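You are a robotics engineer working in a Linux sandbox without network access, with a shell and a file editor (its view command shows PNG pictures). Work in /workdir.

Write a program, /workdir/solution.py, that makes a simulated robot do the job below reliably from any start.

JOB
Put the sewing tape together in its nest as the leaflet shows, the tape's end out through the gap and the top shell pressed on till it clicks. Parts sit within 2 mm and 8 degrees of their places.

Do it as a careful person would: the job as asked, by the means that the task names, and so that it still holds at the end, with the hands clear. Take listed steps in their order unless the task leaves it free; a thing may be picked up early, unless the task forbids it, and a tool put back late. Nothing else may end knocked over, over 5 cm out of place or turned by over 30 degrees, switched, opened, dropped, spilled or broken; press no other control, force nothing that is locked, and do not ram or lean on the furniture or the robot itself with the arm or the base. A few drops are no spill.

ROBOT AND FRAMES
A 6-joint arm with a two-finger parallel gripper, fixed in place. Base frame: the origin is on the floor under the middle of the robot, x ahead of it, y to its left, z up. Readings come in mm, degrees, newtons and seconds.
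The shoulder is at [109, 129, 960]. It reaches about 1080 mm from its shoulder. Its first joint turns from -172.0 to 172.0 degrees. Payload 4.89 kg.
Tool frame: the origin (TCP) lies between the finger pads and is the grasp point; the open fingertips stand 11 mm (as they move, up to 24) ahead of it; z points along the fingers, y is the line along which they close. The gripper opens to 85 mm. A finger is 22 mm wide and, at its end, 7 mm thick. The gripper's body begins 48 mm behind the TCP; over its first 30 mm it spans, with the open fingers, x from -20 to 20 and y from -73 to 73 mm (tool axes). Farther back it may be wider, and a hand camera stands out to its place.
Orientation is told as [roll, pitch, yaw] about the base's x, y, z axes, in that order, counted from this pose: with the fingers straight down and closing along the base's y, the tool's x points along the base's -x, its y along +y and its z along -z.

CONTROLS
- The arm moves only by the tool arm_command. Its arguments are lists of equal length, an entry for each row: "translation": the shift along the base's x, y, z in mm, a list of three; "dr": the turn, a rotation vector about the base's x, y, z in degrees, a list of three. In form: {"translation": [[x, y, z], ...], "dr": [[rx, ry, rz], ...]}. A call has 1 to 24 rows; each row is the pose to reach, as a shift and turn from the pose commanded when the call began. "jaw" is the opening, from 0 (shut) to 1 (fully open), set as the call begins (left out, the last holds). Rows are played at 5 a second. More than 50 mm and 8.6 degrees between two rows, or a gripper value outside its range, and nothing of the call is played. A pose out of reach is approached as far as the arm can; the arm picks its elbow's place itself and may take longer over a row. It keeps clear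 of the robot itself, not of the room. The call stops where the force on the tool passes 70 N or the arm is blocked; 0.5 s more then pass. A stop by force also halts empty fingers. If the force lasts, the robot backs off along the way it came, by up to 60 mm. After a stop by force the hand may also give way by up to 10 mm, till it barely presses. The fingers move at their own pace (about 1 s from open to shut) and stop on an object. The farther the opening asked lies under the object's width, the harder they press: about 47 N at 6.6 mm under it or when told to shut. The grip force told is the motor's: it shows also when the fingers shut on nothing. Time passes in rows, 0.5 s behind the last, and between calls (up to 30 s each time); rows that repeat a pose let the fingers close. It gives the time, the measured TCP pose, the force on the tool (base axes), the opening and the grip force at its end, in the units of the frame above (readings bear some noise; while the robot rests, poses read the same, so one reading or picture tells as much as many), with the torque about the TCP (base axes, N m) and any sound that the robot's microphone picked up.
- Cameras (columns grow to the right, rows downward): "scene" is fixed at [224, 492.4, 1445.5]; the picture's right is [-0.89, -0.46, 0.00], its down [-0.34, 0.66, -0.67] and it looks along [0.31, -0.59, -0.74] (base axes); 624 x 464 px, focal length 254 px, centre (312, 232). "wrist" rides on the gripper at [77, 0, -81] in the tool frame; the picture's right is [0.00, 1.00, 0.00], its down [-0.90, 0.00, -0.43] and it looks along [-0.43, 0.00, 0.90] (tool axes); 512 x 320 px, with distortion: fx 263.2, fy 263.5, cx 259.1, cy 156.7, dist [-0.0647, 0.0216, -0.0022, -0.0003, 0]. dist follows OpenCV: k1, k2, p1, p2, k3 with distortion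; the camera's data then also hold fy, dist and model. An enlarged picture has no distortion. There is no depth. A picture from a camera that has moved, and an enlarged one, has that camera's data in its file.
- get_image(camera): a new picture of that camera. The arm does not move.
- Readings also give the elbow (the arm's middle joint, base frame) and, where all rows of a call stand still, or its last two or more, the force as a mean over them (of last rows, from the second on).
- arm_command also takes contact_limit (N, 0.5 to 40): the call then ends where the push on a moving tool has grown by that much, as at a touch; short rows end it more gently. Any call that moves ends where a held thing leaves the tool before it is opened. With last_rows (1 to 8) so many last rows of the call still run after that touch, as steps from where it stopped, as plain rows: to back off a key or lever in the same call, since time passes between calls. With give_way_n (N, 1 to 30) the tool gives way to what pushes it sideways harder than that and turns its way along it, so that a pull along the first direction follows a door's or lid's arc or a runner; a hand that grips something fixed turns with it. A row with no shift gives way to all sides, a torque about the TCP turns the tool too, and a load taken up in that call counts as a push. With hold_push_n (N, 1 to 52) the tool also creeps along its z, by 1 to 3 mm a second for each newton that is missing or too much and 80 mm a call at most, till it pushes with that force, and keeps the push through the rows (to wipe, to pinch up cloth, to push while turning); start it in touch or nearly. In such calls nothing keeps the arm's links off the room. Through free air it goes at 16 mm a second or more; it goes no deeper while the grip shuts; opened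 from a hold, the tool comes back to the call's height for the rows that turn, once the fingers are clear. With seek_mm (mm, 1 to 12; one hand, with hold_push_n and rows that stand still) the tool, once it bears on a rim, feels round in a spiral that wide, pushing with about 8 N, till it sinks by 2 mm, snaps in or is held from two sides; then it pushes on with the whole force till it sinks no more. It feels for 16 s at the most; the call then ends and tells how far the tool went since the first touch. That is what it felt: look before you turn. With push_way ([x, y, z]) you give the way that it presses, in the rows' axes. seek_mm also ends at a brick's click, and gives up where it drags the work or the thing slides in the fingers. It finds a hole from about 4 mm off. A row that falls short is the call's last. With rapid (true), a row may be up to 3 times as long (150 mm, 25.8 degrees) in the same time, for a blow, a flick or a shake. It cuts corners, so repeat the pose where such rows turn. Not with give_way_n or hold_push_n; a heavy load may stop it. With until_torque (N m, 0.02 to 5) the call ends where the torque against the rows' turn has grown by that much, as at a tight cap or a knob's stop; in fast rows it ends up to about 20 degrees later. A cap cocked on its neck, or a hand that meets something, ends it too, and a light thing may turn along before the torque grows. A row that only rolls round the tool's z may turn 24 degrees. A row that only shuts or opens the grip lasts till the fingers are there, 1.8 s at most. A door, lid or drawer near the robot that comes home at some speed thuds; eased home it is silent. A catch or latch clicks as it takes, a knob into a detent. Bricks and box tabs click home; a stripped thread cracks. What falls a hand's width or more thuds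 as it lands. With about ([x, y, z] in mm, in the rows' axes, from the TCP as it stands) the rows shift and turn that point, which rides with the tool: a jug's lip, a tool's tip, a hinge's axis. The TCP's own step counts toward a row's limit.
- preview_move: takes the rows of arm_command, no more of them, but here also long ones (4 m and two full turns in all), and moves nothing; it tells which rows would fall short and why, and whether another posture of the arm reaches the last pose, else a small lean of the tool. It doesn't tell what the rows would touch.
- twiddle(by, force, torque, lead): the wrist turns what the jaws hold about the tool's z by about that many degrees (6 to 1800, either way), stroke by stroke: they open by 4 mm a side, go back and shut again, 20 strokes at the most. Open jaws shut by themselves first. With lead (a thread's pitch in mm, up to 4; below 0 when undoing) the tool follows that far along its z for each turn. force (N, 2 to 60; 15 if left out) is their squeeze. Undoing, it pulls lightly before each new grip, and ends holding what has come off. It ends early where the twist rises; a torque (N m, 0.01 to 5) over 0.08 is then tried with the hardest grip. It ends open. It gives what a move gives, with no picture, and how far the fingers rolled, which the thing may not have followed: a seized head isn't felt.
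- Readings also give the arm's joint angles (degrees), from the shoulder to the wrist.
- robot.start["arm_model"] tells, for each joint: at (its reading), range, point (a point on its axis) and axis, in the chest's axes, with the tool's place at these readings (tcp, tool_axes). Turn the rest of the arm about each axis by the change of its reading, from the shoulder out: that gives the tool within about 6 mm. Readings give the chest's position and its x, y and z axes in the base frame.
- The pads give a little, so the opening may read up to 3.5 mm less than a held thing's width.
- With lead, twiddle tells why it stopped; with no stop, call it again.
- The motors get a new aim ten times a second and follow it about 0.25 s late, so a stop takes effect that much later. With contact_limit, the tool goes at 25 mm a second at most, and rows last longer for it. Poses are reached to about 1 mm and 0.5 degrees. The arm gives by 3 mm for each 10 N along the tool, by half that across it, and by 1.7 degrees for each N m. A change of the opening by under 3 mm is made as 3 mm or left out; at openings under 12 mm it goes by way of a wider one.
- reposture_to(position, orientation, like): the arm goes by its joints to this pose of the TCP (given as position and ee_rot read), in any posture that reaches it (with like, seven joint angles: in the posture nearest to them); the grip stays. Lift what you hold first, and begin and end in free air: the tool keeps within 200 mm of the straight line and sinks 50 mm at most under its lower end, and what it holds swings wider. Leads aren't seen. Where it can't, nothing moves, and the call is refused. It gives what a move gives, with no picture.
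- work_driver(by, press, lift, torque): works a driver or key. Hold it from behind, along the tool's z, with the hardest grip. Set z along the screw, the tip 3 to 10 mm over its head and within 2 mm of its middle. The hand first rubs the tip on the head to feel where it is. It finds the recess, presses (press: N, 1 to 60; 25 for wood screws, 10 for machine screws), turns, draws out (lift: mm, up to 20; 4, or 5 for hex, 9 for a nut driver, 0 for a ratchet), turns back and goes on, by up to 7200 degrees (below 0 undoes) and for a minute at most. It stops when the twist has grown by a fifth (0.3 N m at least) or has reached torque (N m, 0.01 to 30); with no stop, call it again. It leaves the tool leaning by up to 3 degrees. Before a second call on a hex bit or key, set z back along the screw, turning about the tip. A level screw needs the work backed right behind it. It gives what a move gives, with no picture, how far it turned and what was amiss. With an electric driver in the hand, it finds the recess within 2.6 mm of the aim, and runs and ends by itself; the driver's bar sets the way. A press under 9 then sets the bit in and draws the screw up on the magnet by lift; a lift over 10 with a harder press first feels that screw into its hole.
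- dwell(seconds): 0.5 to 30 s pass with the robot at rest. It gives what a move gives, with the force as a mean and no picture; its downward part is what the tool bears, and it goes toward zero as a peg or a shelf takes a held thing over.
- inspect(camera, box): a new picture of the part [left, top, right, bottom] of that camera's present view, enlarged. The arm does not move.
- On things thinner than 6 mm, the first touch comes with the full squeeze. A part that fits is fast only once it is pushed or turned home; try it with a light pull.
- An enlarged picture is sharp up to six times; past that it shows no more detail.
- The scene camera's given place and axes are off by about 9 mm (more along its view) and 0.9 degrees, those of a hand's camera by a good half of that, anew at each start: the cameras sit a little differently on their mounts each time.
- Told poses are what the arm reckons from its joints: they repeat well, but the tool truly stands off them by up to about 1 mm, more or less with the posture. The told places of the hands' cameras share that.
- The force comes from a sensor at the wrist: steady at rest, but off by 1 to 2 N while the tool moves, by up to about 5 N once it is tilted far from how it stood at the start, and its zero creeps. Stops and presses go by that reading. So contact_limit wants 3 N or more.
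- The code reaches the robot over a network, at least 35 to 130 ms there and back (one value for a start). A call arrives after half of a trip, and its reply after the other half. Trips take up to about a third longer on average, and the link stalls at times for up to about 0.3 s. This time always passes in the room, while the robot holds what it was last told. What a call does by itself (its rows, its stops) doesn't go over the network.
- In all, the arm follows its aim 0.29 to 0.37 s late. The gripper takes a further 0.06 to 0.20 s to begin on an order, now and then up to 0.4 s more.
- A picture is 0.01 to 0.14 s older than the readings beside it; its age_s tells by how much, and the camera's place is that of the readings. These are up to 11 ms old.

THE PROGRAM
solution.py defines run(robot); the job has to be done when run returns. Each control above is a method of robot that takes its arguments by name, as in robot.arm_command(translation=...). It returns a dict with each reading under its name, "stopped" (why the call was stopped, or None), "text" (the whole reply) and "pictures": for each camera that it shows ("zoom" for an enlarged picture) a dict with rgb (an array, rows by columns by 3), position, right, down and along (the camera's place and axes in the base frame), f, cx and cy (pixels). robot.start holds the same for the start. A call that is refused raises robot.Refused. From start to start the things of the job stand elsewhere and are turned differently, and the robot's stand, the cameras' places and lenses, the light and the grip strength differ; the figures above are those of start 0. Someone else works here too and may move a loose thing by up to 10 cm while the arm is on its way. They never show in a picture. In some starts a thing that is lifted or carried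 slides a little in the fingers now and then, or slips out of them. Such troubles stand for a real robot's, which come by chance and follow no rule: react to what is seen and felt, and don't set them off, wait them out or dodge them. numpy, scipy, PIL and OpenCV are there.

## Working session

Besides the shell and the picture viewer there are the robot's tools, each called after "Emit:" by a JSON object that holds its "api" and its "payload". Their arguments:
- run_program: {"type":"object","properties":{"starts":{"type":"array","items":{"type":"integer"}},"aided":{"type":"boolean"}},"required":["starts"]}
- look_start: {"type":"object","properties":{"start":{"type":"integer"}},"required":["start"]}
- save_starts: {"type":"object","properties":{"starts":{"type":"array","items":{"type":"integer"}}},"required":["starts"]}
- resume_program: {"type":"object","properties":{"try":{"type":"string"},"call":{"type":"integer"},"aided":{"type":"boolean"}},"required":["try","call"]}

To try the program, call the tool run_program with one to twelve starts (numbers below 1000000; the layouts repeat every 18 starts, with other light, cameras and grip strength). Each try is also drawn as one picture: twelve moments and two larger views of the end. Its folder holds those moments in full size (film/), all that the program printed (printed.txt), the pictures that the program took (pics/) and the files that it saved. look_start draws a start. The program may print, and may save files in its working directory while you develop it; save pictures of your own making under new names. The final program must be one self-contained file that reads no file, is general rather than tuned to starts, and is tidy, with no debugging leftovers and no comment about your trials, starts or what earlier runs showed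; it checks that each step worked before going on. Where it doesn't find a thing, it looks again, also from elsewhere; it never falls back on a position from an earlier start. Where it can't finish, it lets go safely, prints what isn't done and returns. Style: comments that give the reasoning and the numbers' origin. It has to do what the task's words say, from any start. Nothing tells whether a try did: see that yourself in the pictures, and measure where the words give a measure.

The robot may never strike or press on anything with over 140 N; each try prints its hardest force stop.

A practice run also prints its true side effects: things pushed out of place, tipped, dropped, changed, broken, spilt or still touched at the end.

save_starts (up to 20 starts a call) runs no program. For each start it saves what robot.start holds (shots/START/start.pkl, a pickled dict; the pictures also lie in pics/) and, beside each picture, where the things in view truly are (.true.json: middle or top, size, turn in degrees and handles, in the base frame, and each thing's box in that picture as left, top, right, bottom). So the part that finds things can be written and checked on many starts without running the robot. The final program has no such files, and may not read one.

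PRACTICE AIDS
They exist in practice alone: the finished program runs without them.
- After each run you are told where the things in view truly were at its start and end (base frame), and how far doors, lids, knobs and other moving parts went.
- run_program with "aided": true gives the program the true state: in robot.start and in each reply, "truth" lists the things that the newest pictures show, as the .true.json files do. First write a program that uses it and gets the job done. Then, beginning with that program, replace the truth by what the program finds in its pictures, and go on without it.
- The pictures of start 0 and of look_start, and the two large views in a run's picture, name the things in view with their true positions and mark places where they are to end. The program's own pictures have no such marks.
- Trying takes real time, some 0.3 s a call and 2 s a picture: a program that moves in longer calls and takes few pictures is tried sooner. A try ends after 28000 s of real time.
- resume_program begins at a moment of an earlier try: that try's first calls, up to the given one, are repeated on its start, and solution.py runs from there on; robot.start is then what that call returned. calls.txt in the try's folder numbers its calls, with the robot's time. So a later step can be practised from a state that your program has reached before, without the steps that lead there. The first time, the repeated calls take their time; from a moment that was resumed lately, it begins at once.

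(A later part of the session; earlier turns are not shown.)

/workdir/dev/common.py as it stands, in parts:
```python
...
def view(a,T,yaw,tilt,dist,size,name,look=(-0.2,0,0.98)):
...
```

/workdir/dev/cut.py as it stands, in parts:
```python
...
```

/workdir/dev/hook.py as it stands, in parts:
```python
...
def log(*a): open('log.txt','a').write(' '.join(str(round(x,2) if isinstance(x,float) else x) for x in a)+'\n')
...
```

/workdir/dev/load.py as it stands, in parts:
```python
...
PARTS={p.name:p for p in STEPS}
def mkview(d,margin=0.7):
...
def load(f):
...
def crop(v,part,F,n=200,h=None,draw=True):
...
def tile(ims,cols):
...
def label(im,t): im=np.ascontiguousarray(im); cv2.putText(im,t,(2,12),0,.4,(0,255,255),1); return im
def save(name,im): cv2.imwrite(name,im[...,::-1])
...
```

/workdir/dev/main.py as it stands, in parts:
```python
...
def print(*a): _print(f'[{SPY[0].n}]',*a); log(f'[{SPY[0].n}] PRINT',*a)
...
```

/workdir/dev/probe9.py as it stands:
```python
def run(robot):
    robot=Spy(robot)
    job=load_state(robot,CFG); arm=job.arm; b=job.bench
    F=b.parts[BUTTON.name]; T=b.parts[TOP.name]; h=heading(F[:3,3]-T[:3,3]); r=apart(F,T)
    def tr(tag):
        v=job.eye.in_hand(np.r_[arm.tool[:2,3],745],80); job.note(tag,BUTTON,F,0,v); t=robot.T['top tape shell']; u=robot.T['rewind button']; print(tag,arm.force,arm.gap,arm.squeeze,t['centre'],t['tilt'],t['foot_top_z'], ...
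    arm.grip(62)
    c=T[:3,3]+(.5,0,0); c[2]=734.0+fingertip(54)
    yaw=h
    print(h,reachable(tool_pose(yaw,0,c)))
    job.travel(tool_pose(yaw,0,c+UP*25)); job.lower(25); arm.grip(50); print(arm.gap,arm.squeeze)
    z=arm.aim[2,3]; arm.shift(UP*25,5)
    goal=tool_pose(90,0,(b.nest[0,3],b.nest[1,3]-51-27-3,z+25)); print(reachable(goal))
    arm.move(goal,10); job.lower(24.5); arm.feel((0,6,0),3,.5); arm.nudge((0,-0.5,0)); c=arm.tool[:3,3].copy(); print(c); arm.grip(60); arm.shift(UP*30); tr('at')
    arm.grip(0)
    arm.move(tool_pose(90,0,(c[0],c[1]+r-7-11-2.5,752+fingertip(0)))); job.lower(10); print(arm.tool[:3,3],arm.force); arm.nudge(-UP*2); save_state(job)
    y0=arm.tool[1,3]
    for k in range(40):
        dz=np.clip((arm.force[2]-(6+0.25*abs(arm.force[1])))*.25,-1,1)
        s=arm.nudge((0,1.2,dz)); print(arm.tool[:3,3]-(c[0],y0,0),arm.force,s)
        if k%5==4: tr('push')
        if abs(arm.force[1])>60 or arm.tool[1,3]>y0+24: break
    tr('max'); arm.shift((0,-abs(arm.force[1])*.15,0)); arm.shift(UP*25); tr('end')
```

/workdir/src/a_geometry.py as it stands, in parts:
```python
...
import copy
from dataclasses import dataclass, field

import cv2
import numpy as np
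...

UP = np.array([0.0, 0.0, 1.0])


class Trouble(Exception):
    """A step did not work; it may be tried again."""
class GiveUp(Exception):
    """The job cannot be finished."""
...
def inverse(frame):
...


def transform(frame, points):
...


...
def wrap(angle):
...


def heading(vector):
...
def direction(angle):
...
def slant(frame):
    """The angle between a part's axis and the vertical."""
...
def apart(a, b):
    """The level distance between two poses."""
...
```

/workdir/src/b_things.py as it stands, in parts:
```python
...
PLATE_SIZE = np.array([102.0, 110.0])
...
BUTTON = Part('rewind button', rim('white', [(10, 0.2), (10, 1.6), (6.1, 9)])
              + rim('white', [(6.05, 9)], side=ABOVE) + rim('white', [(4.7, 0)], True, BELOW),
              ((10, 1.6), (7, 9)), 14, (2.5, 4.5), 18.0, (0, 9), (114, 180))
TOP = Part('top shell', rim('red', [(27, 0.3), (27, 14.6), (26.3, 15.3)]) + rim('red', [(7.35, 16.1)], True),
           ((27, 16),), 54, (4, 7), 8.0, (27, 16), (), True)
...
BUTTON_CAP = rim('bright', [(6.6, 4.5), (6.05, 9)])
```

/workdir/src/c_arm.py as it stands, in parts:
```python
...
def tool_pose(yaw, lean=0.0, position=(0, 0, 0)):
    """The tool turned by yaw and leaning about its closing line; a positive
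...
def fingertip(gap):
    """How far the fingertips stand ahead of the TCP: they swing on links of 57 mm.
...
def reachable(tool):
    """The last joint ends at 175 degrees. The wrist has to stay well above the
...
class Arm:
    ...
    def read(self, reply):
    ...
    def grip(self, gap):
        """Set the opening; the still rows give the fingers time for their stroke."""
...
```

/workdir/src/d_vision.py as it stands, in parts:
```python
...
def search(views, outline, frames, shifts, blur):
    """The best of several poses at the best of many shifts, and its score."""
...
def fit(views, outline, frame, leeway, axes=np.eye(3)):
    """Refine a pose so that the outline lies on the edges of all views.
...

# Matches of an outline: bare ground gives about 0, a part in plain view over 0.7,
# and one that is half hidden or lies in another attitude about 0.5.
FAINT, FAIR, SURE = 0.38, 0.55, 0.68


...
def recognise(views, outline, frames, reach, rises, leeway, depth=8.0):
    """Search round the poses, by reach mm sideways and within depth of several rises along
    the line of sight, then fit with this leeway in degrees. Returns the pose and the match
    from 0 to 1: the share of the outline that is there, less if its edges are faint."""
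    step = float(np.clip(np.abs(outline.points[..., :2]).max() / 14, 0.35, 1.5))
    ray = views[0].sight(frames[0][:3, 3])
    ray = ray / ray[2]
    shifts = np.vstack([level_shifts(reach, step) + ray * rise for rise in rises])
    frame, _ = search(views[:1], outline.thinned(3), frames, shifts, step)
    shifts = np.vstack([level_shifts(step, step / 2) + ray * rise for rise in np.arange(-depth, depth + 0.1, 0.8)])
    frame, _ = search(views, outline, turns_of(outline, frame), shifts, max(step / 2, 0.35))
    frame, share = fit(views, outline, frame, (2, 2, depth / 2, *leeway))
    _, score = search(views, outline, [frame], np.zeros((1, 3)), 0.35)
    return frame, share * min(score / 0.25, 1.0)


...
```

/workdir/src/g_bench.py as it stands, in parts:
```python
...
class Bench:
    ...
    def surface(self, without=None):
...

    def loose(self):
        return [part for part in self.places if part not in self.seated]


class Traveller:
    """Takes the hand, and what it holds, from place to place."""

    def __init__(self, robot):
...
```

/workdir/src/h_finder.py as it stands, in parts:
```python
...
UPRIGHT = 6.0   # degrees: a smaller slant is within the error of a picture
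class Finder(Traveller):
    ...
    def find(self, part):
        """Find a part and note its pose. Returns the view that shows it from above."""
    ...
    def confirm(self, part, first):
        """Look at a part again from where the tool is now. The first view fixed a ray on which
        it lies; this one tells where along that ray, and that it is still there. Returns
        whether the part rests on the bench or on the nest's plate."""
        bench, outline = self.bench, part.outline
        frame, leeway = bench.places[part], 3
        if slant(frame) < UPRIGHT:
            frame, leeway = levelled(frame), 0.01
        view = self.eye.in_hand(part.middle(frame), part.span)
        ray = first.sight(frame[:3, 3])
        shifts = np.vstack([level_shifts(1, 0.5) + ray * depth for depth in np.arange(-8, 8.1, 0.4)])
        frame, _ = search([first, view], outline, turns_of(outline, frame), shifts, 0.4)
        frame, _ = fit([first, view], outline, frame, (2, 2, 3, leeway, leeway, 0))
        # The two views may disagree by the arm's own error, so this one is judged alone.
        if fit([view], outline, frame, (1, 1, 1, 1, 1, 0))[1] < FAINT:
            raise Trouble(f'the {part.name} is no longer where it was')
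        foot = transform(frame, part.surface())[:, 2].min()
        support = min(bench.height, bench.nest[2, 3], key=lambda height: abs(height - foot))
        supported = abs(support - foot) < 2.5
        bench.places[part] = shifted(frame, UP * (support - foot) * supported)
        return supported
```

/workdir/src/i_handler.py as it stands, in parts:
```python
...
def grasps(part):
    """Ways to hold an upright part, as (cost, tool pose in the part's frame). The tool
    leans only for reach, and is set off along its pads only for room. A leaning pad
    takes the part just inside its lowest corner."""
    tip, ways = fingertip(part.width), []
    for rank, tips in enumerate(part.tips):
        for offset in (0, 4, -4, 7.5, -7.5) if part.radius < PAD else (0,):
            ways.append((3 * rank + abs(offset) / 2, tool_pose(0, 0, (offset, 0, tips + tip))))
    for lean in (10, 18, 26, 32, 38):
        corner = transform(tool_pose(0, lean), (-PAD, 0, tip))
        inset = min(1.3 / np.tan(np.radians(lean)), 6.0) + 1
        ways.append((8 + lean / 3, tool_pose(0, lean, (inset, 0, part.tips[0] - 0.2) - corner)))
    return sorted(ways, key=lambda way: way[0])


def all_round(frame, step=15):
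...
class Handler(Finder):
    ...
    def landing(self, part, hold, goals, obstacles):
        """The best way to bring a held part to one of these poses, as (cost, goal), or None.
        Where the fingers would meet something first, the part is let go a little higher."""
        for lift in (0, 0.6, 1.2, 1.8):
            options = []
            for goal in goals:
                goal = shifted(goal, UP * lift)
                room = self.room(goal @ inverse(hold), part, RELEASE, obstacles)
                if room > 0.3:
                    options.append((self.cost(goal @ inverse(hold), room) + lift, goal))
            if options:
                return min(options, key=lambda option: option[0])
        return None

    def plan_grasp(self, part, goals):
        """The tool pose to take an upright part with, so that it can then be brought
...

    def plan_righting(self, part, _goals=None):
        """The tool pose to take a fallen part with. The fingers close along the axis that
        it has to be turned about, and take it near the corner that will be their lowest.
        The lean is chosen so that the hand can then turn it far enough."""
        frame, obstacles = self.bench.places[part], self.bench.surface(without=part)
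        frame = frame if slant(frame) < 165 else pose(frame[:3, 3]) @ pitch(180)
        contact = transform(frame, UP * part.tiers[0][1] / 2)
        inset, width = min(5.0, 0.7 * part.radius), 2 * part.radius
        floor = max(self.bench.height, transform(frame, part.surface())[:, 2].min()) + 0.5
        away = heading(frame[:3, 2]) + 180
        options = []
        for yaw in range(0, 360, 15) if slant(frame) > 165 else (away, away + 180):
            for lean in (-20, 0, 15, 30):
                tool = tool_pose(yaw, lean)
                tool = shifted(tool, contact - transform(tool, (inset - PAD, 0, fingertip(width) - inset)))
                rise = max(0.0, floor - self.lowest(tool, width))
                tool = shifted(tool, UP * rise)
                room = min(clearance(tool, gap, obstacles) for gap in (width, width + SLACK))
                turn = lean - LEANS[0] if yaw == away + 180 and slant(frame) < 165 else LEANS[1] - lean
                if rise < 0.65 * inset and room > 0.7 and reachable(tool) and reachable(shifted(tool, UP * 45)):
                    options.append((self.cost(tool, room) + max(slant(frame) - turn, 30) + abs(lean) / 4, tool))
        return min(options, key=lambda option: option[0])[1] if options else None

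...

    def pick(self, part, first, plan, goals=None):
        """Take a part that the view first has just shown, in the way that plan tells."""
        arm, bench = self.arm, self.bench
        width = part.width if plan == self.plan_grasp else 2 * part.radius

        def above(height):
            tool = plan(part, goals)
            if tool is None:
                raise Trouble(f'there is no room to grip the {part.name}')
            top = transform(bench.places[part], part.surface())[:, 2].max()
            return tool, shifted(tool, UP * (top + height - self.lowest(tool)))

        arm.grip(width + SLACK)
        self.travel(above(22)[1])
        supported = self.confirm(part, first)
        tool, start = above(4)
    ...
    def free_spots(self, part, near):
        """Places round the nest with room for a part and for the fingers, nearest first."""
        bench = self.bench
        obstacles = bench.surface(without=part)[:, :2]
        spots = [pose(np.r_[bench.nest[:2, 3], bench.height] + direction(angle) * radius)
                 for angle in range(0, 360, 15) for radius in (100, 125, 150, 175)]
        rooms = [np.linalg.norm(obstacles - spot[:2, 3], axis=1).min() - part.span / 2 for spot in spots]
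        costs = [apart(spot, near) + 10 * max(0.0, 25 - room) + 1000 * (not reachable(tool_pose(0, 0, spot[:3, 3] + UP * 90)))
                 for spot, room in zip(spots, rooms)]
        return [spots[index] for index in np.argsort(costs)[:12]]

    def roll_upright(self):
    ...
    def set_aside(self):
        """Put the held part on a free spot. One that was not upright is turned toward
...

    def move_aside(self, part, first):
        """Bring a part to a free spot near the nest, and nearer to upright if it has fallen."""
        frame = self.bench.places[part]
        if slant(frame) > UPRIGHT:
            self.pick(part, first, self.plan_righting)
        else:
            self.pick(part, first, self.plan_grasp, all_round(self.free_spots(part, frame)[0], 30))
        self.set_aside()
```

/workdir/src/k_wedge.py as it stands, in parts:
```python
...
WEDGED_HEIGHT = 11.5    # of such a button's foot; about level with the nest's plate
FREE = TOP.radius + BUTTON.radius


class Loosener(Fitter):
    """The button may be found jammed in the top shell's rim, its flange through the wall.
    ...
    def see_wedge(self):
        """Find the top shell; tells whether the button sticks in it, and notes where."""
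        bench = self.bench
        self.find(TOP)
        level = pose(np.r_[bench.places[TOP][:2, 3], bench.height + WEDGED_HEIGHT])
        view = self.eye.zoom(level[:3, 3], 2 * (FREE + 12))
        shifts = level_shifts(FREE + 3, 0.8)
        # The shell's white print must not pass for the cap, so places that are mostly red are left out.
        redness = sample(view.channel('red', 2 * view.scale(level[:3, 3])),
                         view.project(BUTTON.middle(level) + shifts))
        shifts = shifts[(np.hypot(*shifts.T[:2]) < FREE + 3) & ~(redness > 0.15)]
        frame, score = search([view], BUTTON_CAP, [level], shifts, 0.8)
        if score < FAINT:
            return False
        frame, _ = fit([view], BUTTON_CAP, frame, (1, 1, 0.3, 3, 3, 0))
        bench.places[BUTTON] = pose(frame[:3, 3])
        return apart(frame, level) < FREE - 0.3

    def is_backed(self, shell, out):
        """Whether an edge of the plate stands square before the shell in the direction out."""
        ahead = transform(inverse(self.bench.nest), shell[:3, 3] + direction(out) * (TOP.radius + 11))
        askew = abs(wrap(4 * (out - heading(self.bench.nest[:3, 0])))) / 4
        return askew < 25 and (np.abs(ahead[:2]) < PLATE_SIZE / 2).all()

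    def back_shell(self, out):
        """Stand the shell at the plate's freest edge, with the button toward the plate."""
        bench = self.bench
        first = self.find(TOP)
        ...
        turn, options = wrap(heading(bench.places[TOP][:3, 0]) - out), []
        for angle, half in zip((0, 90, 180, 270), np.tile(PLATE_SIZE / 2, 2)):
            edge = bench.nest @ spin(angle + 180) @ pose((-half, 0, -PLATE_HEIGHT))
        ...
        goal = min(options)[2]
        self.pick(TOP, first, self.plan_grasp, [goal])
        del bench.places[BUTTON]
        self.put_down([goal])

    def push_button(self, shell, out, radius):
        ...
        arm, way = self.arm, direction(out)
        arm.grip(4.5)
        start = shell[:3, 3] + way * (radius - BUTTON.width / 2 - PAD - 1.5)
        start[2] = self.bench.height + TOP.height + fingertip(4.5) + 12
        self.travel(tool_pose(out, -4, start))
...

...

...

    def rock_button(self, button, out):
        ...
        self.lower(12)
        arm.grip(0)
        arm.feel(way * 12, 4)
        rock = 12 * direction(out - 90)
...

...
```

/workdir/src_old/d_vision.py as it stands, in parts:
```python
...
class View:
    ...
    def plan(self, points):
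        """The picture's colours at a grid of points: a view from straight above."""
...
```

View /workdir/pics/v1.png

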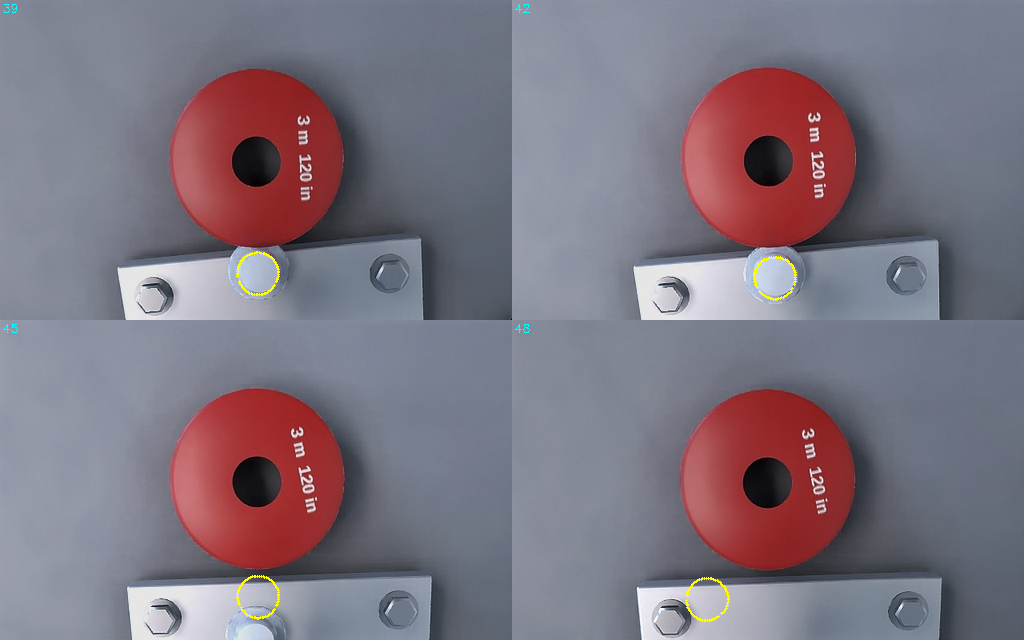

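```bash
cd /workdir && python3 - <<'EOF'
import glob,re,collections
D=collections.defaultdict(list); H=collections.defaultdict(list)
for f in sorted(glob.glob('runs/03[79]*/log.txt')+glob.glob('runs/04*/log.txt')):
    L=[l for l in open(f) if re.match(r'\[\d+\] #',l)]
    for a,b in zip(L,L[1:]):
        m=re.match(r'\[\d+\] #\d+ confirm (.*?) \[',b)
        if m and ' confirm ' in a: D[m.group(1)].append(float(re.search(r'match (\S+)',b).group(1)))
    for a in L:
        m=re.match(r'\[\d+\] #\d+ see_hold (.*?) \[',a)
        if m: H[m.group(1)].append(float(re.search(r'match (\S+)',a).group(1)))
for k in D: print('confirm',k,sorted(D[k]))
for k in H: print('hold',k,sorted(H[k]))
EOF
grep -n "rec.* spool" runs/043_start9/log.txt | sed -n '12,40p' | cut -c1-170
```

```text
confirm lower shell [0.72, 0.75, 0.76, 0.76, 0.78, 0.78, 0.78, 0.79, 0.81, 0.81, 0.81, 0.81, 0.81, 0.82, 0.88, 0.88, 0.89, 0.89, 0.9]
confirm spring drum [0.75, 0.79, 0.85, 0.88, 0.88, 0.89, 0.9, 0.9, 0.93, 0.96, 0.97, 0.97, 0.97, 0.97, 0.97, 0.99, 1.0, 1.0, 1.0]
confirm spool [0.9, 0.9, 0.92, 0.92, 0.93, 0.94, 0.94, 0.94, 0.95, 0.96, 0.97, 0.97, 0.97, 0.97, 0.98]
confirm brake ring [0.55, 0.56, 0.62, 0.66, 0.66, 0.67, 0.67, 0.68, 0.69, 0.7, 0.7, 0.71, 0.72, 0.8, 0.83, 0.85, 0.91]
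confirm button spring [0.56, 0.56, 0.6, 0.62, 0.63, 0.68, 0.69, 0.69, 0.75, 0.75, 0.82, 0.82, 0.82]
confirm rewind button [0.39, 0.62, 0.65, 0.68, 0.7, 0.71, 0.72, 0.74, 0.76, 0.77, 0.77, 0.78, 0.78, 0.78, 0.78, 0.79, 0.81, 0.81, 0.81, 0.82, 0.83, 0.83, 0.83, 0.83, 0.83, 0.83, 0.83, 0.83, 0.83, 0.83, 0.83, 0.84, 0.84, 0.85, 0.85, 0.85, 0.85, 0.85, 0.85, 0.85, 0.85, 0.85, 0.85, 0.85, 0.86, 0.86, 0.86, 0.87, 0.87, 0.87, 0.87, 0.87, 0.87, 0.88, 0.88, 0.88, 0.88, 0.88, 0.88, 0.88, 0.88, 0.9, 0.9, 0.9, 0.9]
confirm top shell [0.0, 0.33, 0.37, 0.38, 0.4, 0.42, 0.49, 0.55, 0.74, 0.76, 0.81, 0.83, 0.84, 0.86, 0.88, 0.89, 0.9, 0.92]
hold lower shell [0.38, 0.44, 0.72, 0.81, 0.83, 0.83, 0.89, 0.89, 0.93, 0.93, 0.93, 0.94, 0.94, 0.94, 0.94, 0.94, 0.96]
hold spring drum [0.73, 0.98, 0.98, 1.0, 1.0, 1.0, 1.0, 1.0, 1.0, 1.0, 1.0, 1.0, 1.0, 1.0]
hold spool [0.75, 0.82, 0.85, 0.86, 0.87, 0.88, 0.9, 0.9, 0.9, 0.92, 0.92, 0.92, 0.93, 0.95]
hold brake ring [0.56, 0.76, 0.82, 0.85, 0.85, 0.86, 0.87, 0.88, 0.92, 0.93, 0.93, 0.94, 0.97, 0.99, 1.0]
hold button spring [0.64, 0.66, 0.66, 0.67, 0.68, 0.71, 0.72, 0.73, 0.78, 0.86, 0.87, 0.88, 1.0]
hold rewind button [0.69, 0.73, 0.75, 0.75, 0.8, 0.8, 0.81, 0.85, 0.86, 0.87, 0.88, 0.96]
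hold top shell [0.56, 0.68, 0.71, 0.73, 0.75, 0.78, 0.81, 0.83, 0.85, 0.91, 0.92, 1.0]
735:[556] #104 rec48 spool [760.31 218.78 748.47] yaw 120.4 slant 6.6 match 0.95 ('| true', [760.0, 212.0, 754.0], [744.0, 765.0], 0.0, 7)
738:[560] #105 rec1 spool [760.41 219.2  746.34] yaw 0.0 slant 4.0 match 0.46 ('| true', [760.0, 212.0, 754.0], [744.0, 765.0], 0.0, 7)
739:[560] #106 rec1 spool [760.5  219.04 746.45] yaw 120.3 slant 6.5 match 0.48 ('| true', [760.0, 212.0, 754.0], [744.0, 765.0], 0.0, 7)
747:[586] #107 rec1 spool [785.03 200.38 734.3 ] yaw -0.0 slant 0.0 match 0.19 ('| true', [760.0, 212.0, 754.0], [744.0, 765.0], 0.0, 7)
748:[586] #108 rec1 spool [801.26 181.93 735.06] yaw -0.0 slant 0.0 match 0.14 ('| true', [760.0, 212.0, 754.0], [744.0, 765.0], 0.0, 7)
749:[586] #109 rec48 spool [791.76 192.71 757.78] yaw 135.5 slant 29.1 match 0.22 ('| true', [760.0, 212.0, 754.0], [744.0, 765.0], 0.0, 7)
751:[589] #110 rec1 spool [739.13 192.81 759.83] yaw 0.0 slant 0.0 match 0.27 ('| true', [760.0, 212.0, 754.0], [744.0, 765.0], 0.0, 7)
752:[589] #111 rec1 spool [717.62 183.66 735.28] yaw 0.0 slant 0.0 match 0.17 ('| true', [760.0, 212.0, 754.0], [744.0, 765.0], 0.0, 7)
753:[589] #112 rec48 spool [736.01 196.1  752.97] yaw -28.9 slant 26.7 match 0.23 ('| true', [760.0, 212.0, 754.0], [744.0, 765.0], 0.0, 7)
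755:[592] #113 rec1 spool [777.07 194.24 740.39] yaw 0.0 slant 0.1 match 0.28 ('| true', [760.0, 212.0, 754.0], [744.0, 765.0], 0.0, 7)
756:[592] #114 rec1 spool [785.23 200.34 736.78] yaw 0.0 slant 0.0 match 0.16 ('| true', [760.0, 212.0, 754.0], [744.0, 765.0], 0.0, 7)
757:[592] #115 rec48 spool [798.51 191.16 726.66] yaw -58.8 slant 28.2 match 0.22 ('| true', [760.0, 212.0, 754.0], [744.0, 765.0], 0.0, 7)
759:[595] #116 rec1 spool [746.95 252.94 758.16] yaw 0.0 slant 0.0 match 0.21 ('| true', [760.0, 212.0, 754.0], [744.0, 765.0], 0.0, 7)
760:[595] #117 rec1 spool [728.99 271.57 736.81] yaw 0.0 slant 0.0 match 0.10 ('| true', [760.0, 212.0, 754.0], [744.0, 765.0], 0.0, 7)
761:[595] #118 rec48 spool [744.48 254.17 757.29] yaw -14.5 slant 13.4 match 0.24 ('| true', [760.0, 212.0, 754.0], [744.0, 765.0], 0.0, 7)
764:[599] #119 rec1 spool [790.5  270.44 735.49] yaw 0.0 slant 0.1 match 0.13 ('| true', [760.0, 212.0, 754.0], [744.0, 765.0], 0.0, 7)
765:[599] #120 rec1 spool [806.26 256.25 736.62] yaw 0.0 slant 0.0 match 0.17 ('| true', [760.0, 212.0, 754.0], [744.0, 765.0], 0.0, 7)
766:[599] #121 rec48 spool [793.69 245.92 758.83] yaw -151.3 slant 22.6 match 0.29 ('| true', [760.0, 212.0, 754.0], [744.0, 765.0], 0.0, 7)
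775:[644] #122 rec1 spool [757.41 192.93 745.91] yaw -0.0 slant 0.0 match 0.24 ('| true', [760.0, 212.0, 754.0], [744.0, 765.0], 0.0, 7)
776:[644] #123 rec1 spool [759.15 186.37 736.78] yaw -0.0 slant 0.1 match 0.21 ('| true', [760.0, 212.0, 754.0], [744.0, 765.0], 0.0, 7)
777:[644] #124 rec48 spool [757.09 190.39 731.01] yaw 74.5 slant 14.2 match 0.23 ('| true', [760.0, 212.0, 754.0], [744.0, 765.0], 0.0, 7)
779:[647] #125 rec1 spool [770.54 252.43 748.47] yaw 0.0 slant 0.0 match 0.15 ('| true', [760.0, 212.0, 754.0], [744.0, 765.0], 0.0, 7)
780:[647] #126 rec1 spool [782.15 272.71 736.05] yaw 0.0 slant 0.0 match 0.16 ('| true', [760.0, 212.0, 754.0], [744.0, 765.0], 0.0, 7)
781:[647] #127 rec48 spool [770.65 255.53 760.96] yaw -104.3 slant 28.6 match 0.18 ('| true', [760.0, 212.0, 754.0], [744.0, 765.0], 0.0, 7)
783:[650] #128 rec1 spool [782.24 244.76 750.72] yaw -0.0 slant 0.1 match 0.19 ('| true', [760.0, 212.0, 754.0], [744.0, 765.0], 0.0, 7)
784:[650] #129 rec1 spool [804.74 255.59 736.84] yaw -0.0 slant 0.0 match 0.15 ('| true', [760.0, 212.0, 754.0], [744.0, 765.0], 0.0, 7)
785:[650] #130 rec48 spool [792.72 246.23 760.1 ] yaw -132.8 slant 29.3 match 0.28 ('| true', [760.0, 212.0, 754.0], [744.0, 765.0], 0.0, 7)
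787:[653] #131 rec1 spool [935.47 234.61 737.99] yaw 0.0 slant 0.0 match 0.24 ('| true', [760.0, 212.0, 754.0], [744.0, 765.0], 0.0, 7)
788:[653] #132 rec1 spool [935.43 234.62 735.08] yaw 0.0 slant 0.0 match 0.24 ('| true', [760.0, 212.0, 754.0], [744.0, 765.0], 0.0, 7)
```

```bash
cd /workdir && python3 - <<'EOF'
exec(open('/workdir/dev/load.py').read())
ims=[]
for r,n in (('043_start9',106),('043_start3',67),('043_start3',68)):
    v,d=load(f'/workdir/runs/{r}/n{n:03d}.pkl'); vs=[mkview(x) for x in d['views']]+[v]; p=PARTS[d['part']]
    print(r,n,d['share'],[round(fit([w],p.outline,d['frame'],(1,1,1,1,1,0))[1],2) for w in vs],[round(search([w],p.outline,[d['frame']],np.zeros((1,3)),.35)[1],2) for w in vs])
    for w in vs:
        w.rgb=w.rgb*np.where(np.isnan(w.mask),.6,1)[...,None]*min(2.2,230/np.percentile(w.rgb,99.5))
        ims.append(label(crop(w,p,d['frame'],330,h=max(p.span/2,15)),f'{r} {n}'))
save('/workdir/pics/v1.png',tile(ims[:2]+ims[4:],4))
EOF
```

```text
043_start9 106 0.4791666666666667 [0.95, 0.77] [0.97, 0.88]
043_start3 67 0.22916666666666666 [0.49, 0.37] [0.51, 0.48]
043_start3 68 0.7569444444444444 [0.85, 0.73] [0.97, 0.9]
```

View /workdir/pics/v1.png

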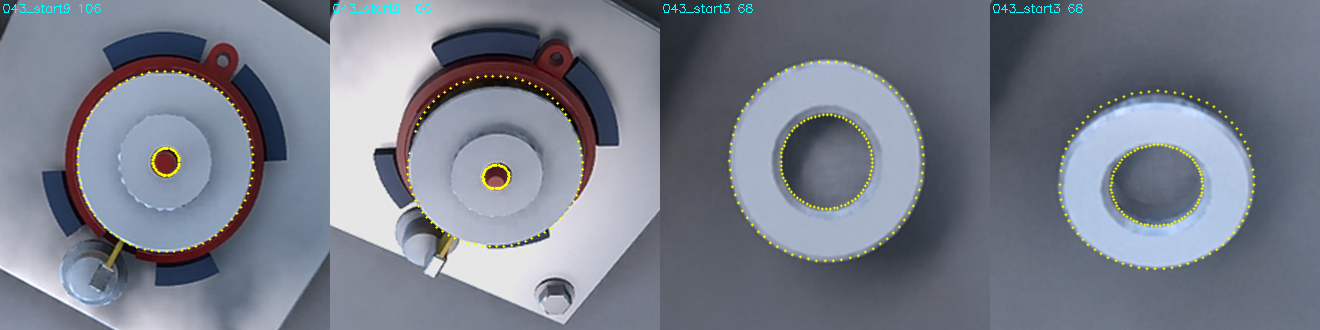

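```bash
cd /workdir && python3 - <<'EOF'
import re
def sub(f,a,b):
    s=open(f).read(); assert s.count(a)==1,(f,a,s.count(a)); open(f,'w').write(s.replace(a,b))

# vision: each view is judged alone
sub('src/d_vision.py',"""FAINT, FAIR, SURE = 0.38, 0.55, 0.68
""","""TRACE, FAINT, FAIR, SURE = 0.28, 0.38, 0.55, 0.68


def match_in(view, outline, frame):
    \"\"\"How much of an outline shows in one view. Views from different places disagree
    by the arm's own error, so the pose may give a little.\"\"\"
    return fit([view], outline, frame, (1, 1, 1, 1, 1, 0))[1]
""")
sub('src/d_vision.py',"""    frame, share = fit(views, outline, frame, (2, 2, depth / 2, *leeway))
""","""    frame, share = fit(views, outline, frame, (2, 2, depth / 2, *leeway))
    if len(views) > 1:
        share = min(match_in(view, outline, frame) for view in views)
""")
sub('src/d_vision.py',"""# Matches of an outline: bare ground gives about 0, a part in plain view over 0.7,
# and one that is half hidden or lies in another attitude about 0.5.""","""# Matches of an outline: bare ground gives under 0.2, a part in plain view over 0.7,
# and one that is half hidden, deep in shadow or in another attitude about 0.5.""")
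sub('src/h_finder.py',"""        # The two views may disagree by the arm's own error, so this one is judged alone.
        if fit([view], outline, frame, (1, 1, 1, 1, 1, 0))[1] < FAINT:
""","""        if match_in(view, outline, frame) < TRACE:
""")

# free spots
sub('src/i_handler.py',"""        rooms = [np.linalg.norm(obstacles - spot[:2, 3], axis=1).min() - part.span / 2 for spot in spots]
        costs = [apart(spot, near) + 10 * max(0.0, 25 - room) + 1000 * (not reachable(tool_pose(0, 0, spot[:3, 3] + UP * 90)))
                 for spot, room in zip(spots, rooms)]
        return [spots[index] for index in np.argsort(costs)[:12]]
""","""        options = []
        for spot in spots:
            room = np.linalg.norm(obstacles - spot[:2, 3], axis=1).min() - part.span / 2
            if room > 0 and reachable(tool_pose(0, 0, spot[:3, 3] + UP * 90)):
                options.append((apart(spot, near) + 10 * max(0.0, 25 - room), spot))
        if not options:
            raise GiveUp(f'there is no room to put the {part.name} down')
        return [spot for _, spot in sorted(options, key=first_item)]
""")
s=open('src/i_handler.py').read().replace('key=lambda option: option[0]','key=first_item').replace('key=lambda way: way[0]','key=first_item'); open('src/i_handler.py','w').write(s)
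sub('src/a_geometry.py',"""from dataclasses import dataclass, field
""","""from dataclasses import dataclass, field
from operator import itemgetter
""")
sub('src/a_geometry.py',"""UP = np.array([0.0, 0.0, 1.0])
""","""UP = np.array([0.0, 0.0, 1.0])
first_item = itemgetter(0)      # options are ranked by the cost that comes first in them
""")

sub('src/i_handler.py',"""    def pick(self, part, first, plan, goals=None):
        \"\"\"Take a part that the view first has just shown, in the way that plan tells.\"\"\"
        arm, bench = self.arm, self.bench
        width = part.width if plan == self.plan_grasp else 2 * part.radius

        def above(height):
            tool = plan(part, goals)
""","""    def plan(self, part, goals):
        return self.plan_righting(part) if goals is None else self.plan_grasp(part, goals)

    def pick(self, part, first, goals):
        \"\"\"Take a part that the view first has just shown, so that it can be brought to
        one of the goals. Without goals, it is a fallen part that is to be righted.\"\"\"
        arm, bench = self.arm, self.bench
        width = 2 * part.radius if goals is None else part.width

        def above(height):
            tool = self.plan(part, goals)
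""")
sub('src/i_handler.py',"def plan_righting(self, part, _goals=None):","def plan_righting(self, part):")
s=open('src/i_handler.py').read(); i=s.index("    def move_aside(")
s=s[:i]+'''    def move_aside(self, part):
        """Bring a part to a free spot near the nest, and nearer to upright if it has
        fallen. If it is hemmed in, its nearest neighbour is moved instead."""
        bench, hemmed = self.bench, []
        while True:
            first, frame = self.find(part), bench.places[part]
            goals = None if slant(frame) > UPRIGHT else all_round(self.free_spots(part, frame)[0], 30)
            if self.plan(part, goals) is not None:
                self.pick(part, first, goals)
                return self.set_aside()
            hemmed.append(part)
            near = [other for other in bench.loose() if other not in hemmed and bench.gap(other, frame) < 60]
            if not near:
                raise Trouble(f'there is no room to grip the {hemmed[0].name}')
            part = min(near, key=lambda other: bench.gap(other, frame))
'''
open('src/i_handler.py','w').write(s)
sub('src/g_bench.py',"""    def loose(self):
        return [part for part in self.places if part not in self.seated]
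""","""    def loose(self):
        return [part for part in self.places if part not in self.seated]

    def gap(self, part, frame):
        \"\"\"The level distance from the nearest point of a part to the origin of a frame.\"\"\"
        return np.hypot(*(transform(self.places[part], part.surface()) - frame[:3, 3]).T[:2]).min()
""")

# wedge
sub('src/k_wedge.py',"""        frame, score = search([view], BUTTON_CAP, [level], shifts, 0.8)
        if score < FAINT:
            return False
        frame, _ = fit([view], BUTTON_CAP, frame, (1, 1, 0.3, 3, 3, 0))
""","""        frame, score = search([view], BUTTON_CAP, [level], shifts, 0.8)
        frame, share = fit([view], BUTTON_CAP, frame, (1, 1, 0.3, 3, 3, 0))
        if score < FAINT or share < TRACE:
            return False
""")
sub('src/k_wedge.py',"""        \"\"\"Whether an edge of the plate stands square before the shell in the direction out.\"\"\"
        ahead = transform(inverse(self.bench.nest), shell[:3, 3] + direction(out) * (TOP.radius + 11))
        askew = abs(wrap(4 * (out - heading(self.bench.nest[:3, 0])))) / 4
        return askew < 25 and (np.abs(ahead[:2]) < PLATE_SIZE / 2).all()
""","""        \"\"\"Whether one of the plate's open edges stands square before the shell in the direction out.\"\"\"
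        nest = self.bench.nest
        ahead = transform(inverse(nest), shell[:3, 3] + direction(out) * (TOP.radius + 9))
        askew = np.abs(wrap(out + 180 - heading(nest[:3, 0]) - np.array(list(OPEN_EDGES)))).min()
        return askew < 25 and (np.abs(ahead[:2]) < PLATE_SIZE / 2).all()
""")
sub('src/k_wedge.py',"""FREE = TOP.radius + BUTTON.radius
""","""FREE = TOP.radius + BUTTON.radius
# The plate's edges behind which a gap in the nest leaves room for the button: direction and distance.
OPEN_EDGES = {0: PLATE_SIZE[0] / 2, 90: PLATE_SIZE[1] / 2, -90: PLATE_SIZE[1] / 2}
""")
sub('src/k_wedge.py',"for angle, half in zip((0, 90, 180, 270), np.tile(PLATE_SIZE / 2, 2)):","for angle, half in OPEN_EDGES.items():")
sub('src/k_wedge.py',"self.pick(TOP, first, self.plan_grasp, [goal])","self.pick(TOP, first, [goal])")
sub('src/k_wedge.py',"""        arm.grip(4.5)
""","""        arm.grip(0)
""")
sub('src/k_wedge.py',"fingertip(4.5)","fingertip(0)")
open('/tmp/w/k.txt','w').write(open('src/k_wedge.py').read())
EOF
grep -n "push_button" -A28 runs/043_start13/log.txt | cut -c1-190 | head -60; python3 dev/cut.py 043_start9 109 135 | cut -c1-150
```

```text
101:[112] > push_button
102-      113 t=191.5 rows=7 {'jaw': 0.053} -> [664.5, 133.2, 787.7] [0.0, 11.4, -85.8] F=[0.7, 1.1, -0.3] gap=4.9 g=0.0  
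103-      114 t=197.1 rows=24  -> [660.4, 191.4, 782.4] [0.1, -4.1, 87.4] F=[0.1, 0.5, 1.0] gap=4.9 g=0.1  
104-      115 t=198.2 rows=1  -> [660.4, 191.4, 782.4] [0.1, -4.1, 87.3] F=[0.0, 0.6, 0.5] gap=4.9 g=0.0  
105-      116 t=201.8 rows=17 {'contact_limit': 3.5} -> [660.3, 191.4, 770.8] [0.1, -4.0, 87.3] F=[0.2, 0.5, 0.2] gap=1.9 g=1.0 stopped in row 15: the force on the tool changed b 
106-      117 t=204.1 rows=4  -> [660.8, 192.9, 770.2] [0.1, -3.9, 87.3] F=[0.1, 0.3, 2.6] gap=0.0 g=38.8  
107-      118 t=206.4 rows=4  -> [660.8, 194.6, 770.2] [0.1, -3.6, 87.2] F=[-0.7, -1.3, 5.1] gap=0.0 g=38.7  
108-      119 t=208.0 rows=4  -> [661.0, 195.3, 770.3] [0.0, -3.4, 87.2] F=[-0.8, -6.5, 5.4] gap=0.0 g=38.7  
109-      120 t=209.6 rows=4  -> [661.0, 195.6, 770.3] [0.0, -3.2, 87.1] F=[0.4, -10.0, 5.4] gap=0.0 g=39.4  
110-      121 t=211.2 rows=4  -> [661.0, 196.0, 770.1] [0.1, -2.9, 87.1] F=[-2.3, -15.1, 7.8] gap=0.0 g=38.8  
111-      122 t=212.8 rows=4  -> [661.0, 196.3, 770.1] [0.0, -2.8, 87.1] F=[-2.3, -19.1, 10.0] gap=0.0 g=38.9  
112-      123 t=214.4 rows=4  -> [661.2, 196.6, 769.5] [0.0, -2.3, 87.2] F=[-4.9, -25.9, 11.0] gap=0.0 g=38.8  
113-      124 t=216.0 rows=4  -> [661.2, 196.7, 769.5] [-0.1, -2.1, 87.1] F=[-4.3, -29.0, 11.8] gap=0.0 g=39.1  
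114-      125 t=217.6 rows=4  -> [661.5, 196.9, 769.5] [0.0, -1.8, 87.2] F=[-7.3, -34.1, 14.5] gap=0.0 g=38.8  
115-      126 t=219.2 rows=4  -> [661.8, 197.1, 769.4] [0.0, -1.5, 87.2] F=[-7.6, -40.0, 16.8] gap=0.0 g=38.7  
116-      127 t=220.8 rows=4  -> [662.1, 197.4, 769.6] [0.0, -1.3, 87.1] F=[-7.8, -45.8, 18.9] gap=0.0 g=38.5  
117-      128 t=222.4 rows=4  -> [662.4, 197.5, 769.7] [-0.1, -1.1, 87.1] F=[-7.1, -49.7, 20.9] gap=0.0 g=38.5  
118-      129 t=224.0 rows=4  -> [662.7, 197.8, 769.9] [0.0, -0.8, 86.9] F=[-5.9, -55.6, 20.1] gap=0.0 g=39.3  
119-      130 t=225.6 rows=4  -> [663.1, 197.8, 770.0] [-0.1, -0.8, 86.9] F=[-3.8, -55.4, 17.6] gap=0.0 g=39.6  
120-      131 t=227.3 rows=4  -> [663.7, 199.0, 770.1] [-0.4, -1.2, 87.0] F=[-6.3, -56.0, 29.2] gap=0.0 g=38.8  
121-      132 t=228.9 rows=4  -> [664.0, 199.3, 770.2] [-0.4, -1.1, 87.0] F=[-5.5, -56.6, 26.4] gap=0.0 g=38.4  
122-      133 t=230.5 rows=4  -> [664.3, 199.7, 770.3] [-0.5, -0.8, 86.9] F=[-4.1, -60.0, 26.5] gap=0.0 g=38.7  
123-      134 t=232.0 rows=2  -> [663.5, 199.0, 770.5] [-0.3, 0.0, 81.2] F=[-1.2, -5.3, 4.3] gap=0.0 g=38.8 stopped in row 2: the force on the tool passed its 
124:[134] ! push_button: the arm stopped: stopped in row 2: the force on the tool passed its limit at 72 N (the readings are from after the stop); the commanded pose is now the measured one
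125-[134] PRINT the arm stopped: stopped in row 2: the force on the tool passed its limit at 72 N (the readings are from after the stop); the commanded pose is now the measured one; trying a
126-   state 134
127-[134] > see_wedge
128-[134] > find top shell
129-      135 t=233.3 rows=6  -> [665.1, 213.3, 791.4] [-0.2, 2.3, 81.1] F=[0.4, -0.3, 0.3] gap=4.1 g=0.0 stopped in row 3: the held thing left the tool; th 
130-[135] > survey
131-      136 t=237.0 rows=14  -> [504.6, 205.4, 898.9] [0.0, 11.6, 164.6] F=[0.4, -0.3, 0.2] gap=4.1 g=0.1  
132-      143 t=242.8 rows=6  -> [600.4, 205.5, 898.8] [0.1, 11.5, 164.6] F=[-0.3, -0.7, 0.1] gap=4.1 g=0.0  
133-      150 t=248.6 rows=6  -> [697.1, 205.4, 899.0] [0.1, 11.5, 164.6] F=[-0.7, -0.8, 0.5] gap=4.1 g=0.0  
134-      157 t=254.8 rows=7  -> [608.1, 206.9, 793.4] [0.0, 11.6, 164.6] F=[0.3, -0.8, 0.4] gap=4.1 g=0.0  
135-[159] #31 rec1 top shell [664.13 191.78 729.55] yaw -0.0 slant 0.1 match 0.95 ('| true', [664.0, 192.0, 738.0], [730.0, 746.0], 175.0, 0)
136-[159] #32 rec1 top shell [664.12 191.83 734.88] yaw 0.0 slant 0.0 match 0.50 ('| true', [664.0, 192.0, 738.0], [730.0, 746.0], 175.0, 0)
137-[161] #33 see_wedge  [664.96 215.37 741.36] yaw 0.0 slant 3.8 match 0.79 
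138-[161] < see_wedge True
139:[161] > push_button
140-      162 t=259.1 rows=4 {'jaw': 0.053} -> [608.2, 206.9, 793.5] [0.0, 11.6, 164.6] F=[0.1, -0.9, 0.6] gap=4.1 g=0.1  
141-      163 t=262.5 rows=13  -> [664.2, 196.4, 782.0] [-0.2, -3.8, 87.9] F=[0.2, -0.1, -0.3] gap=4.1 g=0.1  
142-      164 t=266.2 rows=17 {'contact_limit': 3.5} -> [664.0, 196.2, 770.5] [-0.1, -3.7, 88.0] F=[0.2, 0.4, 0.4] gap=0.0 g=9.8 stopped in row 15: the force on the tool changed b 
143-      165 t=268.0 rows=4  -> [664.8, 197.7, 770.4] [-0.2, -3.7, 88.0] F=[-0.2, -1.6, 2.9] gap=1.6 g=2.9  
144-      166 t=269.6 rows=4  -> [664.3, 197.8, 769.6] [-0.3, -3.8, 87.9] F=[0.2, -5.7, 2.6] gap=0.0 g=38.9  
145-      167 t=271.2 rows=4  -> [664.6, 198.0, 769.4] [-0.2, -3.4, 87.9] F=[-2.3, -11.3, 4.7] gap=0.0 g=38.7  
146-      168 t=272.9 rows=4  -> [664.7, 198.2, 769.4] [-0.3, -3.2, 87.8] F=[-1.9, -14.7, 4.9] gap=0.0 g=38.5  
147-      169 t=274.5 rows=4  -> [665.1, 198.4, 769.5] [-0.3, -3.0, 87.8] F=[-2.8, -20.4, 9.1] gap=0.0 g=38.9  
148-      170 t=276.1 rows=4  -> [665.3, 198.8, 769.6] [-0.4, -2.6, 87.7] F=[-1.7, -27.1, 9.1] gap=0.0 g=39.0  
149-      171 t=277.7 rows=4  -> [665.7, 199.1, 769.5] [-0.4, -2.5, 87.8] F=[-4.1, -30.4, 13.9] gap=0.0 g=38.8  
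150-      172 t=279.3 rows=4  -> [666.2, 199.4, 769.7] [-0.5, -2.1, 87.8] F=[-3.9, -36.5, 13.7] gap=0.0 g=39.0  
151-      173 t=280.9 rows=4  -> [666.2, 199.6, 769.7] [-0.6, -1.9, 87.7] F=[-3.3, -39.5, 15.3] gap=0.0 g=38.8  
152-      174 t=282.5 rows=4  -> [666.4, 200.0, 769.7] [-0.5, -1.6, 87.6] F=[-3.2, -45.5, 17.7] gap=0.0 g=38.5  
153-      175 t=284.1 rows=4  -> [666.8, 200.3, 769.7] [-0.5, -1.3, 87.7] F=[-6.1, -50.5, 20.8] gap=0.0 g=39.3  
154-      176 t=285.7 rows=4  -> [667.0, 200.6, 769.8] [-0.5, -1.1, 87.6] F=[-4.5, -53.8, 20.6] gap=0.0 g=39.2  
155-      177 t=287.3 rows=4  -> [667.2, 200.7, 769.8] [-0.4, -0.8, 87.6] F=[-4.3, -58.2, 22.2] gap=0.0 g=38.1  
156-      178 t=288.5 rows=2  -> [666.5, 200.6, 770.0] [0.0, -1.0, 81.8] F=[-8.8, -60.2, 24.6] gap=0.0 g=38.9  
157-      179 t=289.9 rows=3  -> [669.6, 201.0, 770.0] [-0.6, -0.7, 93.3] F=[1.4, -57.9, 21.3] gap=0.0 g=38.8  
158-      180 t=291.1 rows=2  -> [668.0, 200.8, 770.0] [-0.5, -1.1, 87.5] F=[-2.2, -56.8, 21.7] gap=0.0 g=38.9  
159-      181 t=292.8 rows=4  -> [668.2, 201.0, 770.0] [-0.4, -0.9, 87.4] F=[-3.5, -60.7, 23.9] gap=0.0 g=38.8  
160-      182 t=294.4 rows=4  -> [668.3, 200.8, 770.0] [-0.6, -1.2, 87.5] F=[-2.5, -52.3, 23.9] gap=0.0 g=38.8  
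[109] #27 see_wedge  [703.78 219.79 741.45] yaw 0.0 slant 5.7 match 0.74
[109] < see_wedge True
[109] > push_button
110 rows=7 {'jaw': 0.053} -> [741.5, 224.8, 816.4] [0.0, 11.7, 5.8] F=[-0.4, -0.6, 0.0] gap=4.8 g=0.0
111 rows=6  -> [684.3, 219.4, 782.0] [0.0, -3.8, 0.2] F=[0.1, -0.1, 0.0] gap=4.8 g=0.1
112 rows=17 {cl 3.5} -> [684.1, 219.5, 770.7] [0.0, -3.8, 0.3] F=[-0.5, -0.3, 0.0] gap=0.0 g=9.6 stop 15: touch
113 rows=4  -> [684.9, 219.7, 769.8] [-0.2, -3.5, 0.3] F=[-5.1, -1.1, 2.4] gap=0.0 g=0.1
114 rows=4  -> [685.1, 220.1, 769.7] [-0.2, -3.0, 0.3] F=[-10.7, -1.1, 3.8] gap=0.0 g=34.2
115 rows=4  -> [685.6, 219.9, 769.7] [0.0, -3.0, 0.2] F=[-17.6, -1.3, 9.9] gap=0.0 g=33.9
116 rows=4  -> [685.9, 219.7, 769.7] [0.0, -2.6, 0.3] F=[-22.0, -0.8, 11.3] gap=0.0 g=34.0
117 rows=4  -> [686.2, 219.7, 769.6] [0.0, -2.4, 0.3] F=[-25.3, -2.5, 11.8] gap=0.0 g=33.4
118 rows=4  -> [686.5, 219.7, 769.6] [0.1, -2.0, 0.3] F=[-31.2, -2.4, 18.1] gap=0.0 g=34.0
119 rows=4  -> [686.8, 219.9, 769.7] [0.0, -1.5, 0.3] F=[-36.8, -3.0, 14.2] gap=0.0 g=33.8
120 rows=4  -> [687.1, 219.9, 769.7] [0.0, -1.3, 0.3] F=[-40.8, -3.5, 19.4] gap=0.0 g=33.3
121 rows=4  -> [687.4, 220.0, 769.5] [0.1, -1.1, 0.3] F=[-46.3, -2.6, 18.4] gap=0.0 g=34.1
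122 rows=4  -> [687.8, 220.3, 769.4] [-0.1, -0.7, 0.3] F=[-51.9, -3.9, 20.8] gap=0.0 g=33.8
123 rows=4  -> [688.4, 220.5, 769.4] [0.0, -0.6, 0.2] F=[-54.4, -4.3, 22.6] gap=0.0 g=34.1
124 rows=4  -> [688.9, 220.7, 769.5] [0.1, -0.5, 0.2] F=[-59.5, -4.3, 27.9] gap=0.0 g=34.3
125 rows=2  -> [688.7, 222.1, 769.4] [0.1, -0.7, -5.3] F=[-58.5, -0.1, 25.7] gap=0.0 g=34.1
126 rows=3  -> [689.0, 219.5, 769.4] [-0.2, -0.3, 5.7] F=[-58.9, -4.7, 25.3] gap=0.0 g=33.7
127 rows=2  -> [689.1, 221.3, 769.6] [-0.2, -0.3, 0.2] F=[-59.0, -2.0, 25.3] gap=0.0 g=34.2
128 rows=4  -> [688.7, 221.3, 769.4] [-0.1, -0.9, 0.2] F=[-49.8, 0.0, 23.6] gap=0.0 g=33.5
129 rows=4  -> [688.6, 221.3, 769.4] [-0.2, -1.2, 0.2] F=[-43.7, -0.3, 20.1] gap=0.0 g=34.0
130 rows=4  -> [688.5, 221.3, 769.4] [0.0, -1.6, 0.2] F=[-34.6, 1.0, 18.2] gap=0.0 g=33.7
131 rows=4  -> [688.2, 221.1, 769.5] [0.2, -2.1, 0.2] F=[-25.4, 1.5, 16.7] gap=0.0 g=34.1
132 rows=4  -> [687.7, 220.7, 769.5] [0.2, -2.7, 0.2] F=[-16.7, 1.1, 15.0] gap=0.0 g=33.4
133 rows=4  -> [687.2, 220.7, 769.6] [0.2, -3.3, 0.2] F=[-11.1, 2.8, 10.4] gap=0.0 g=33.6
134 rows=4  -> [687.0, 220.9, 769.5] [0.1, -3.6, 0.2] F=[-5.2, 2.2, 6.8] gap=0.0 g=33.9
135 rows=2  -> [686.3, 220.0, 791.3] [0.1, -3.9, 0.1] F=[-0.3, -0.6, -0.7] gap=4.0 g=0.1 stop 2: the held thing left the tool; th
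[135] ! push_button: the arm stopped: stop 2: the held thing left the tool; the commanded pose is now the measured one
[135] PRINT the arm stopped: stop 2: the held thing left the tool; the commanded pose is now the measured one; trying again
[135] > see_wedge
[135] > find top shell
```

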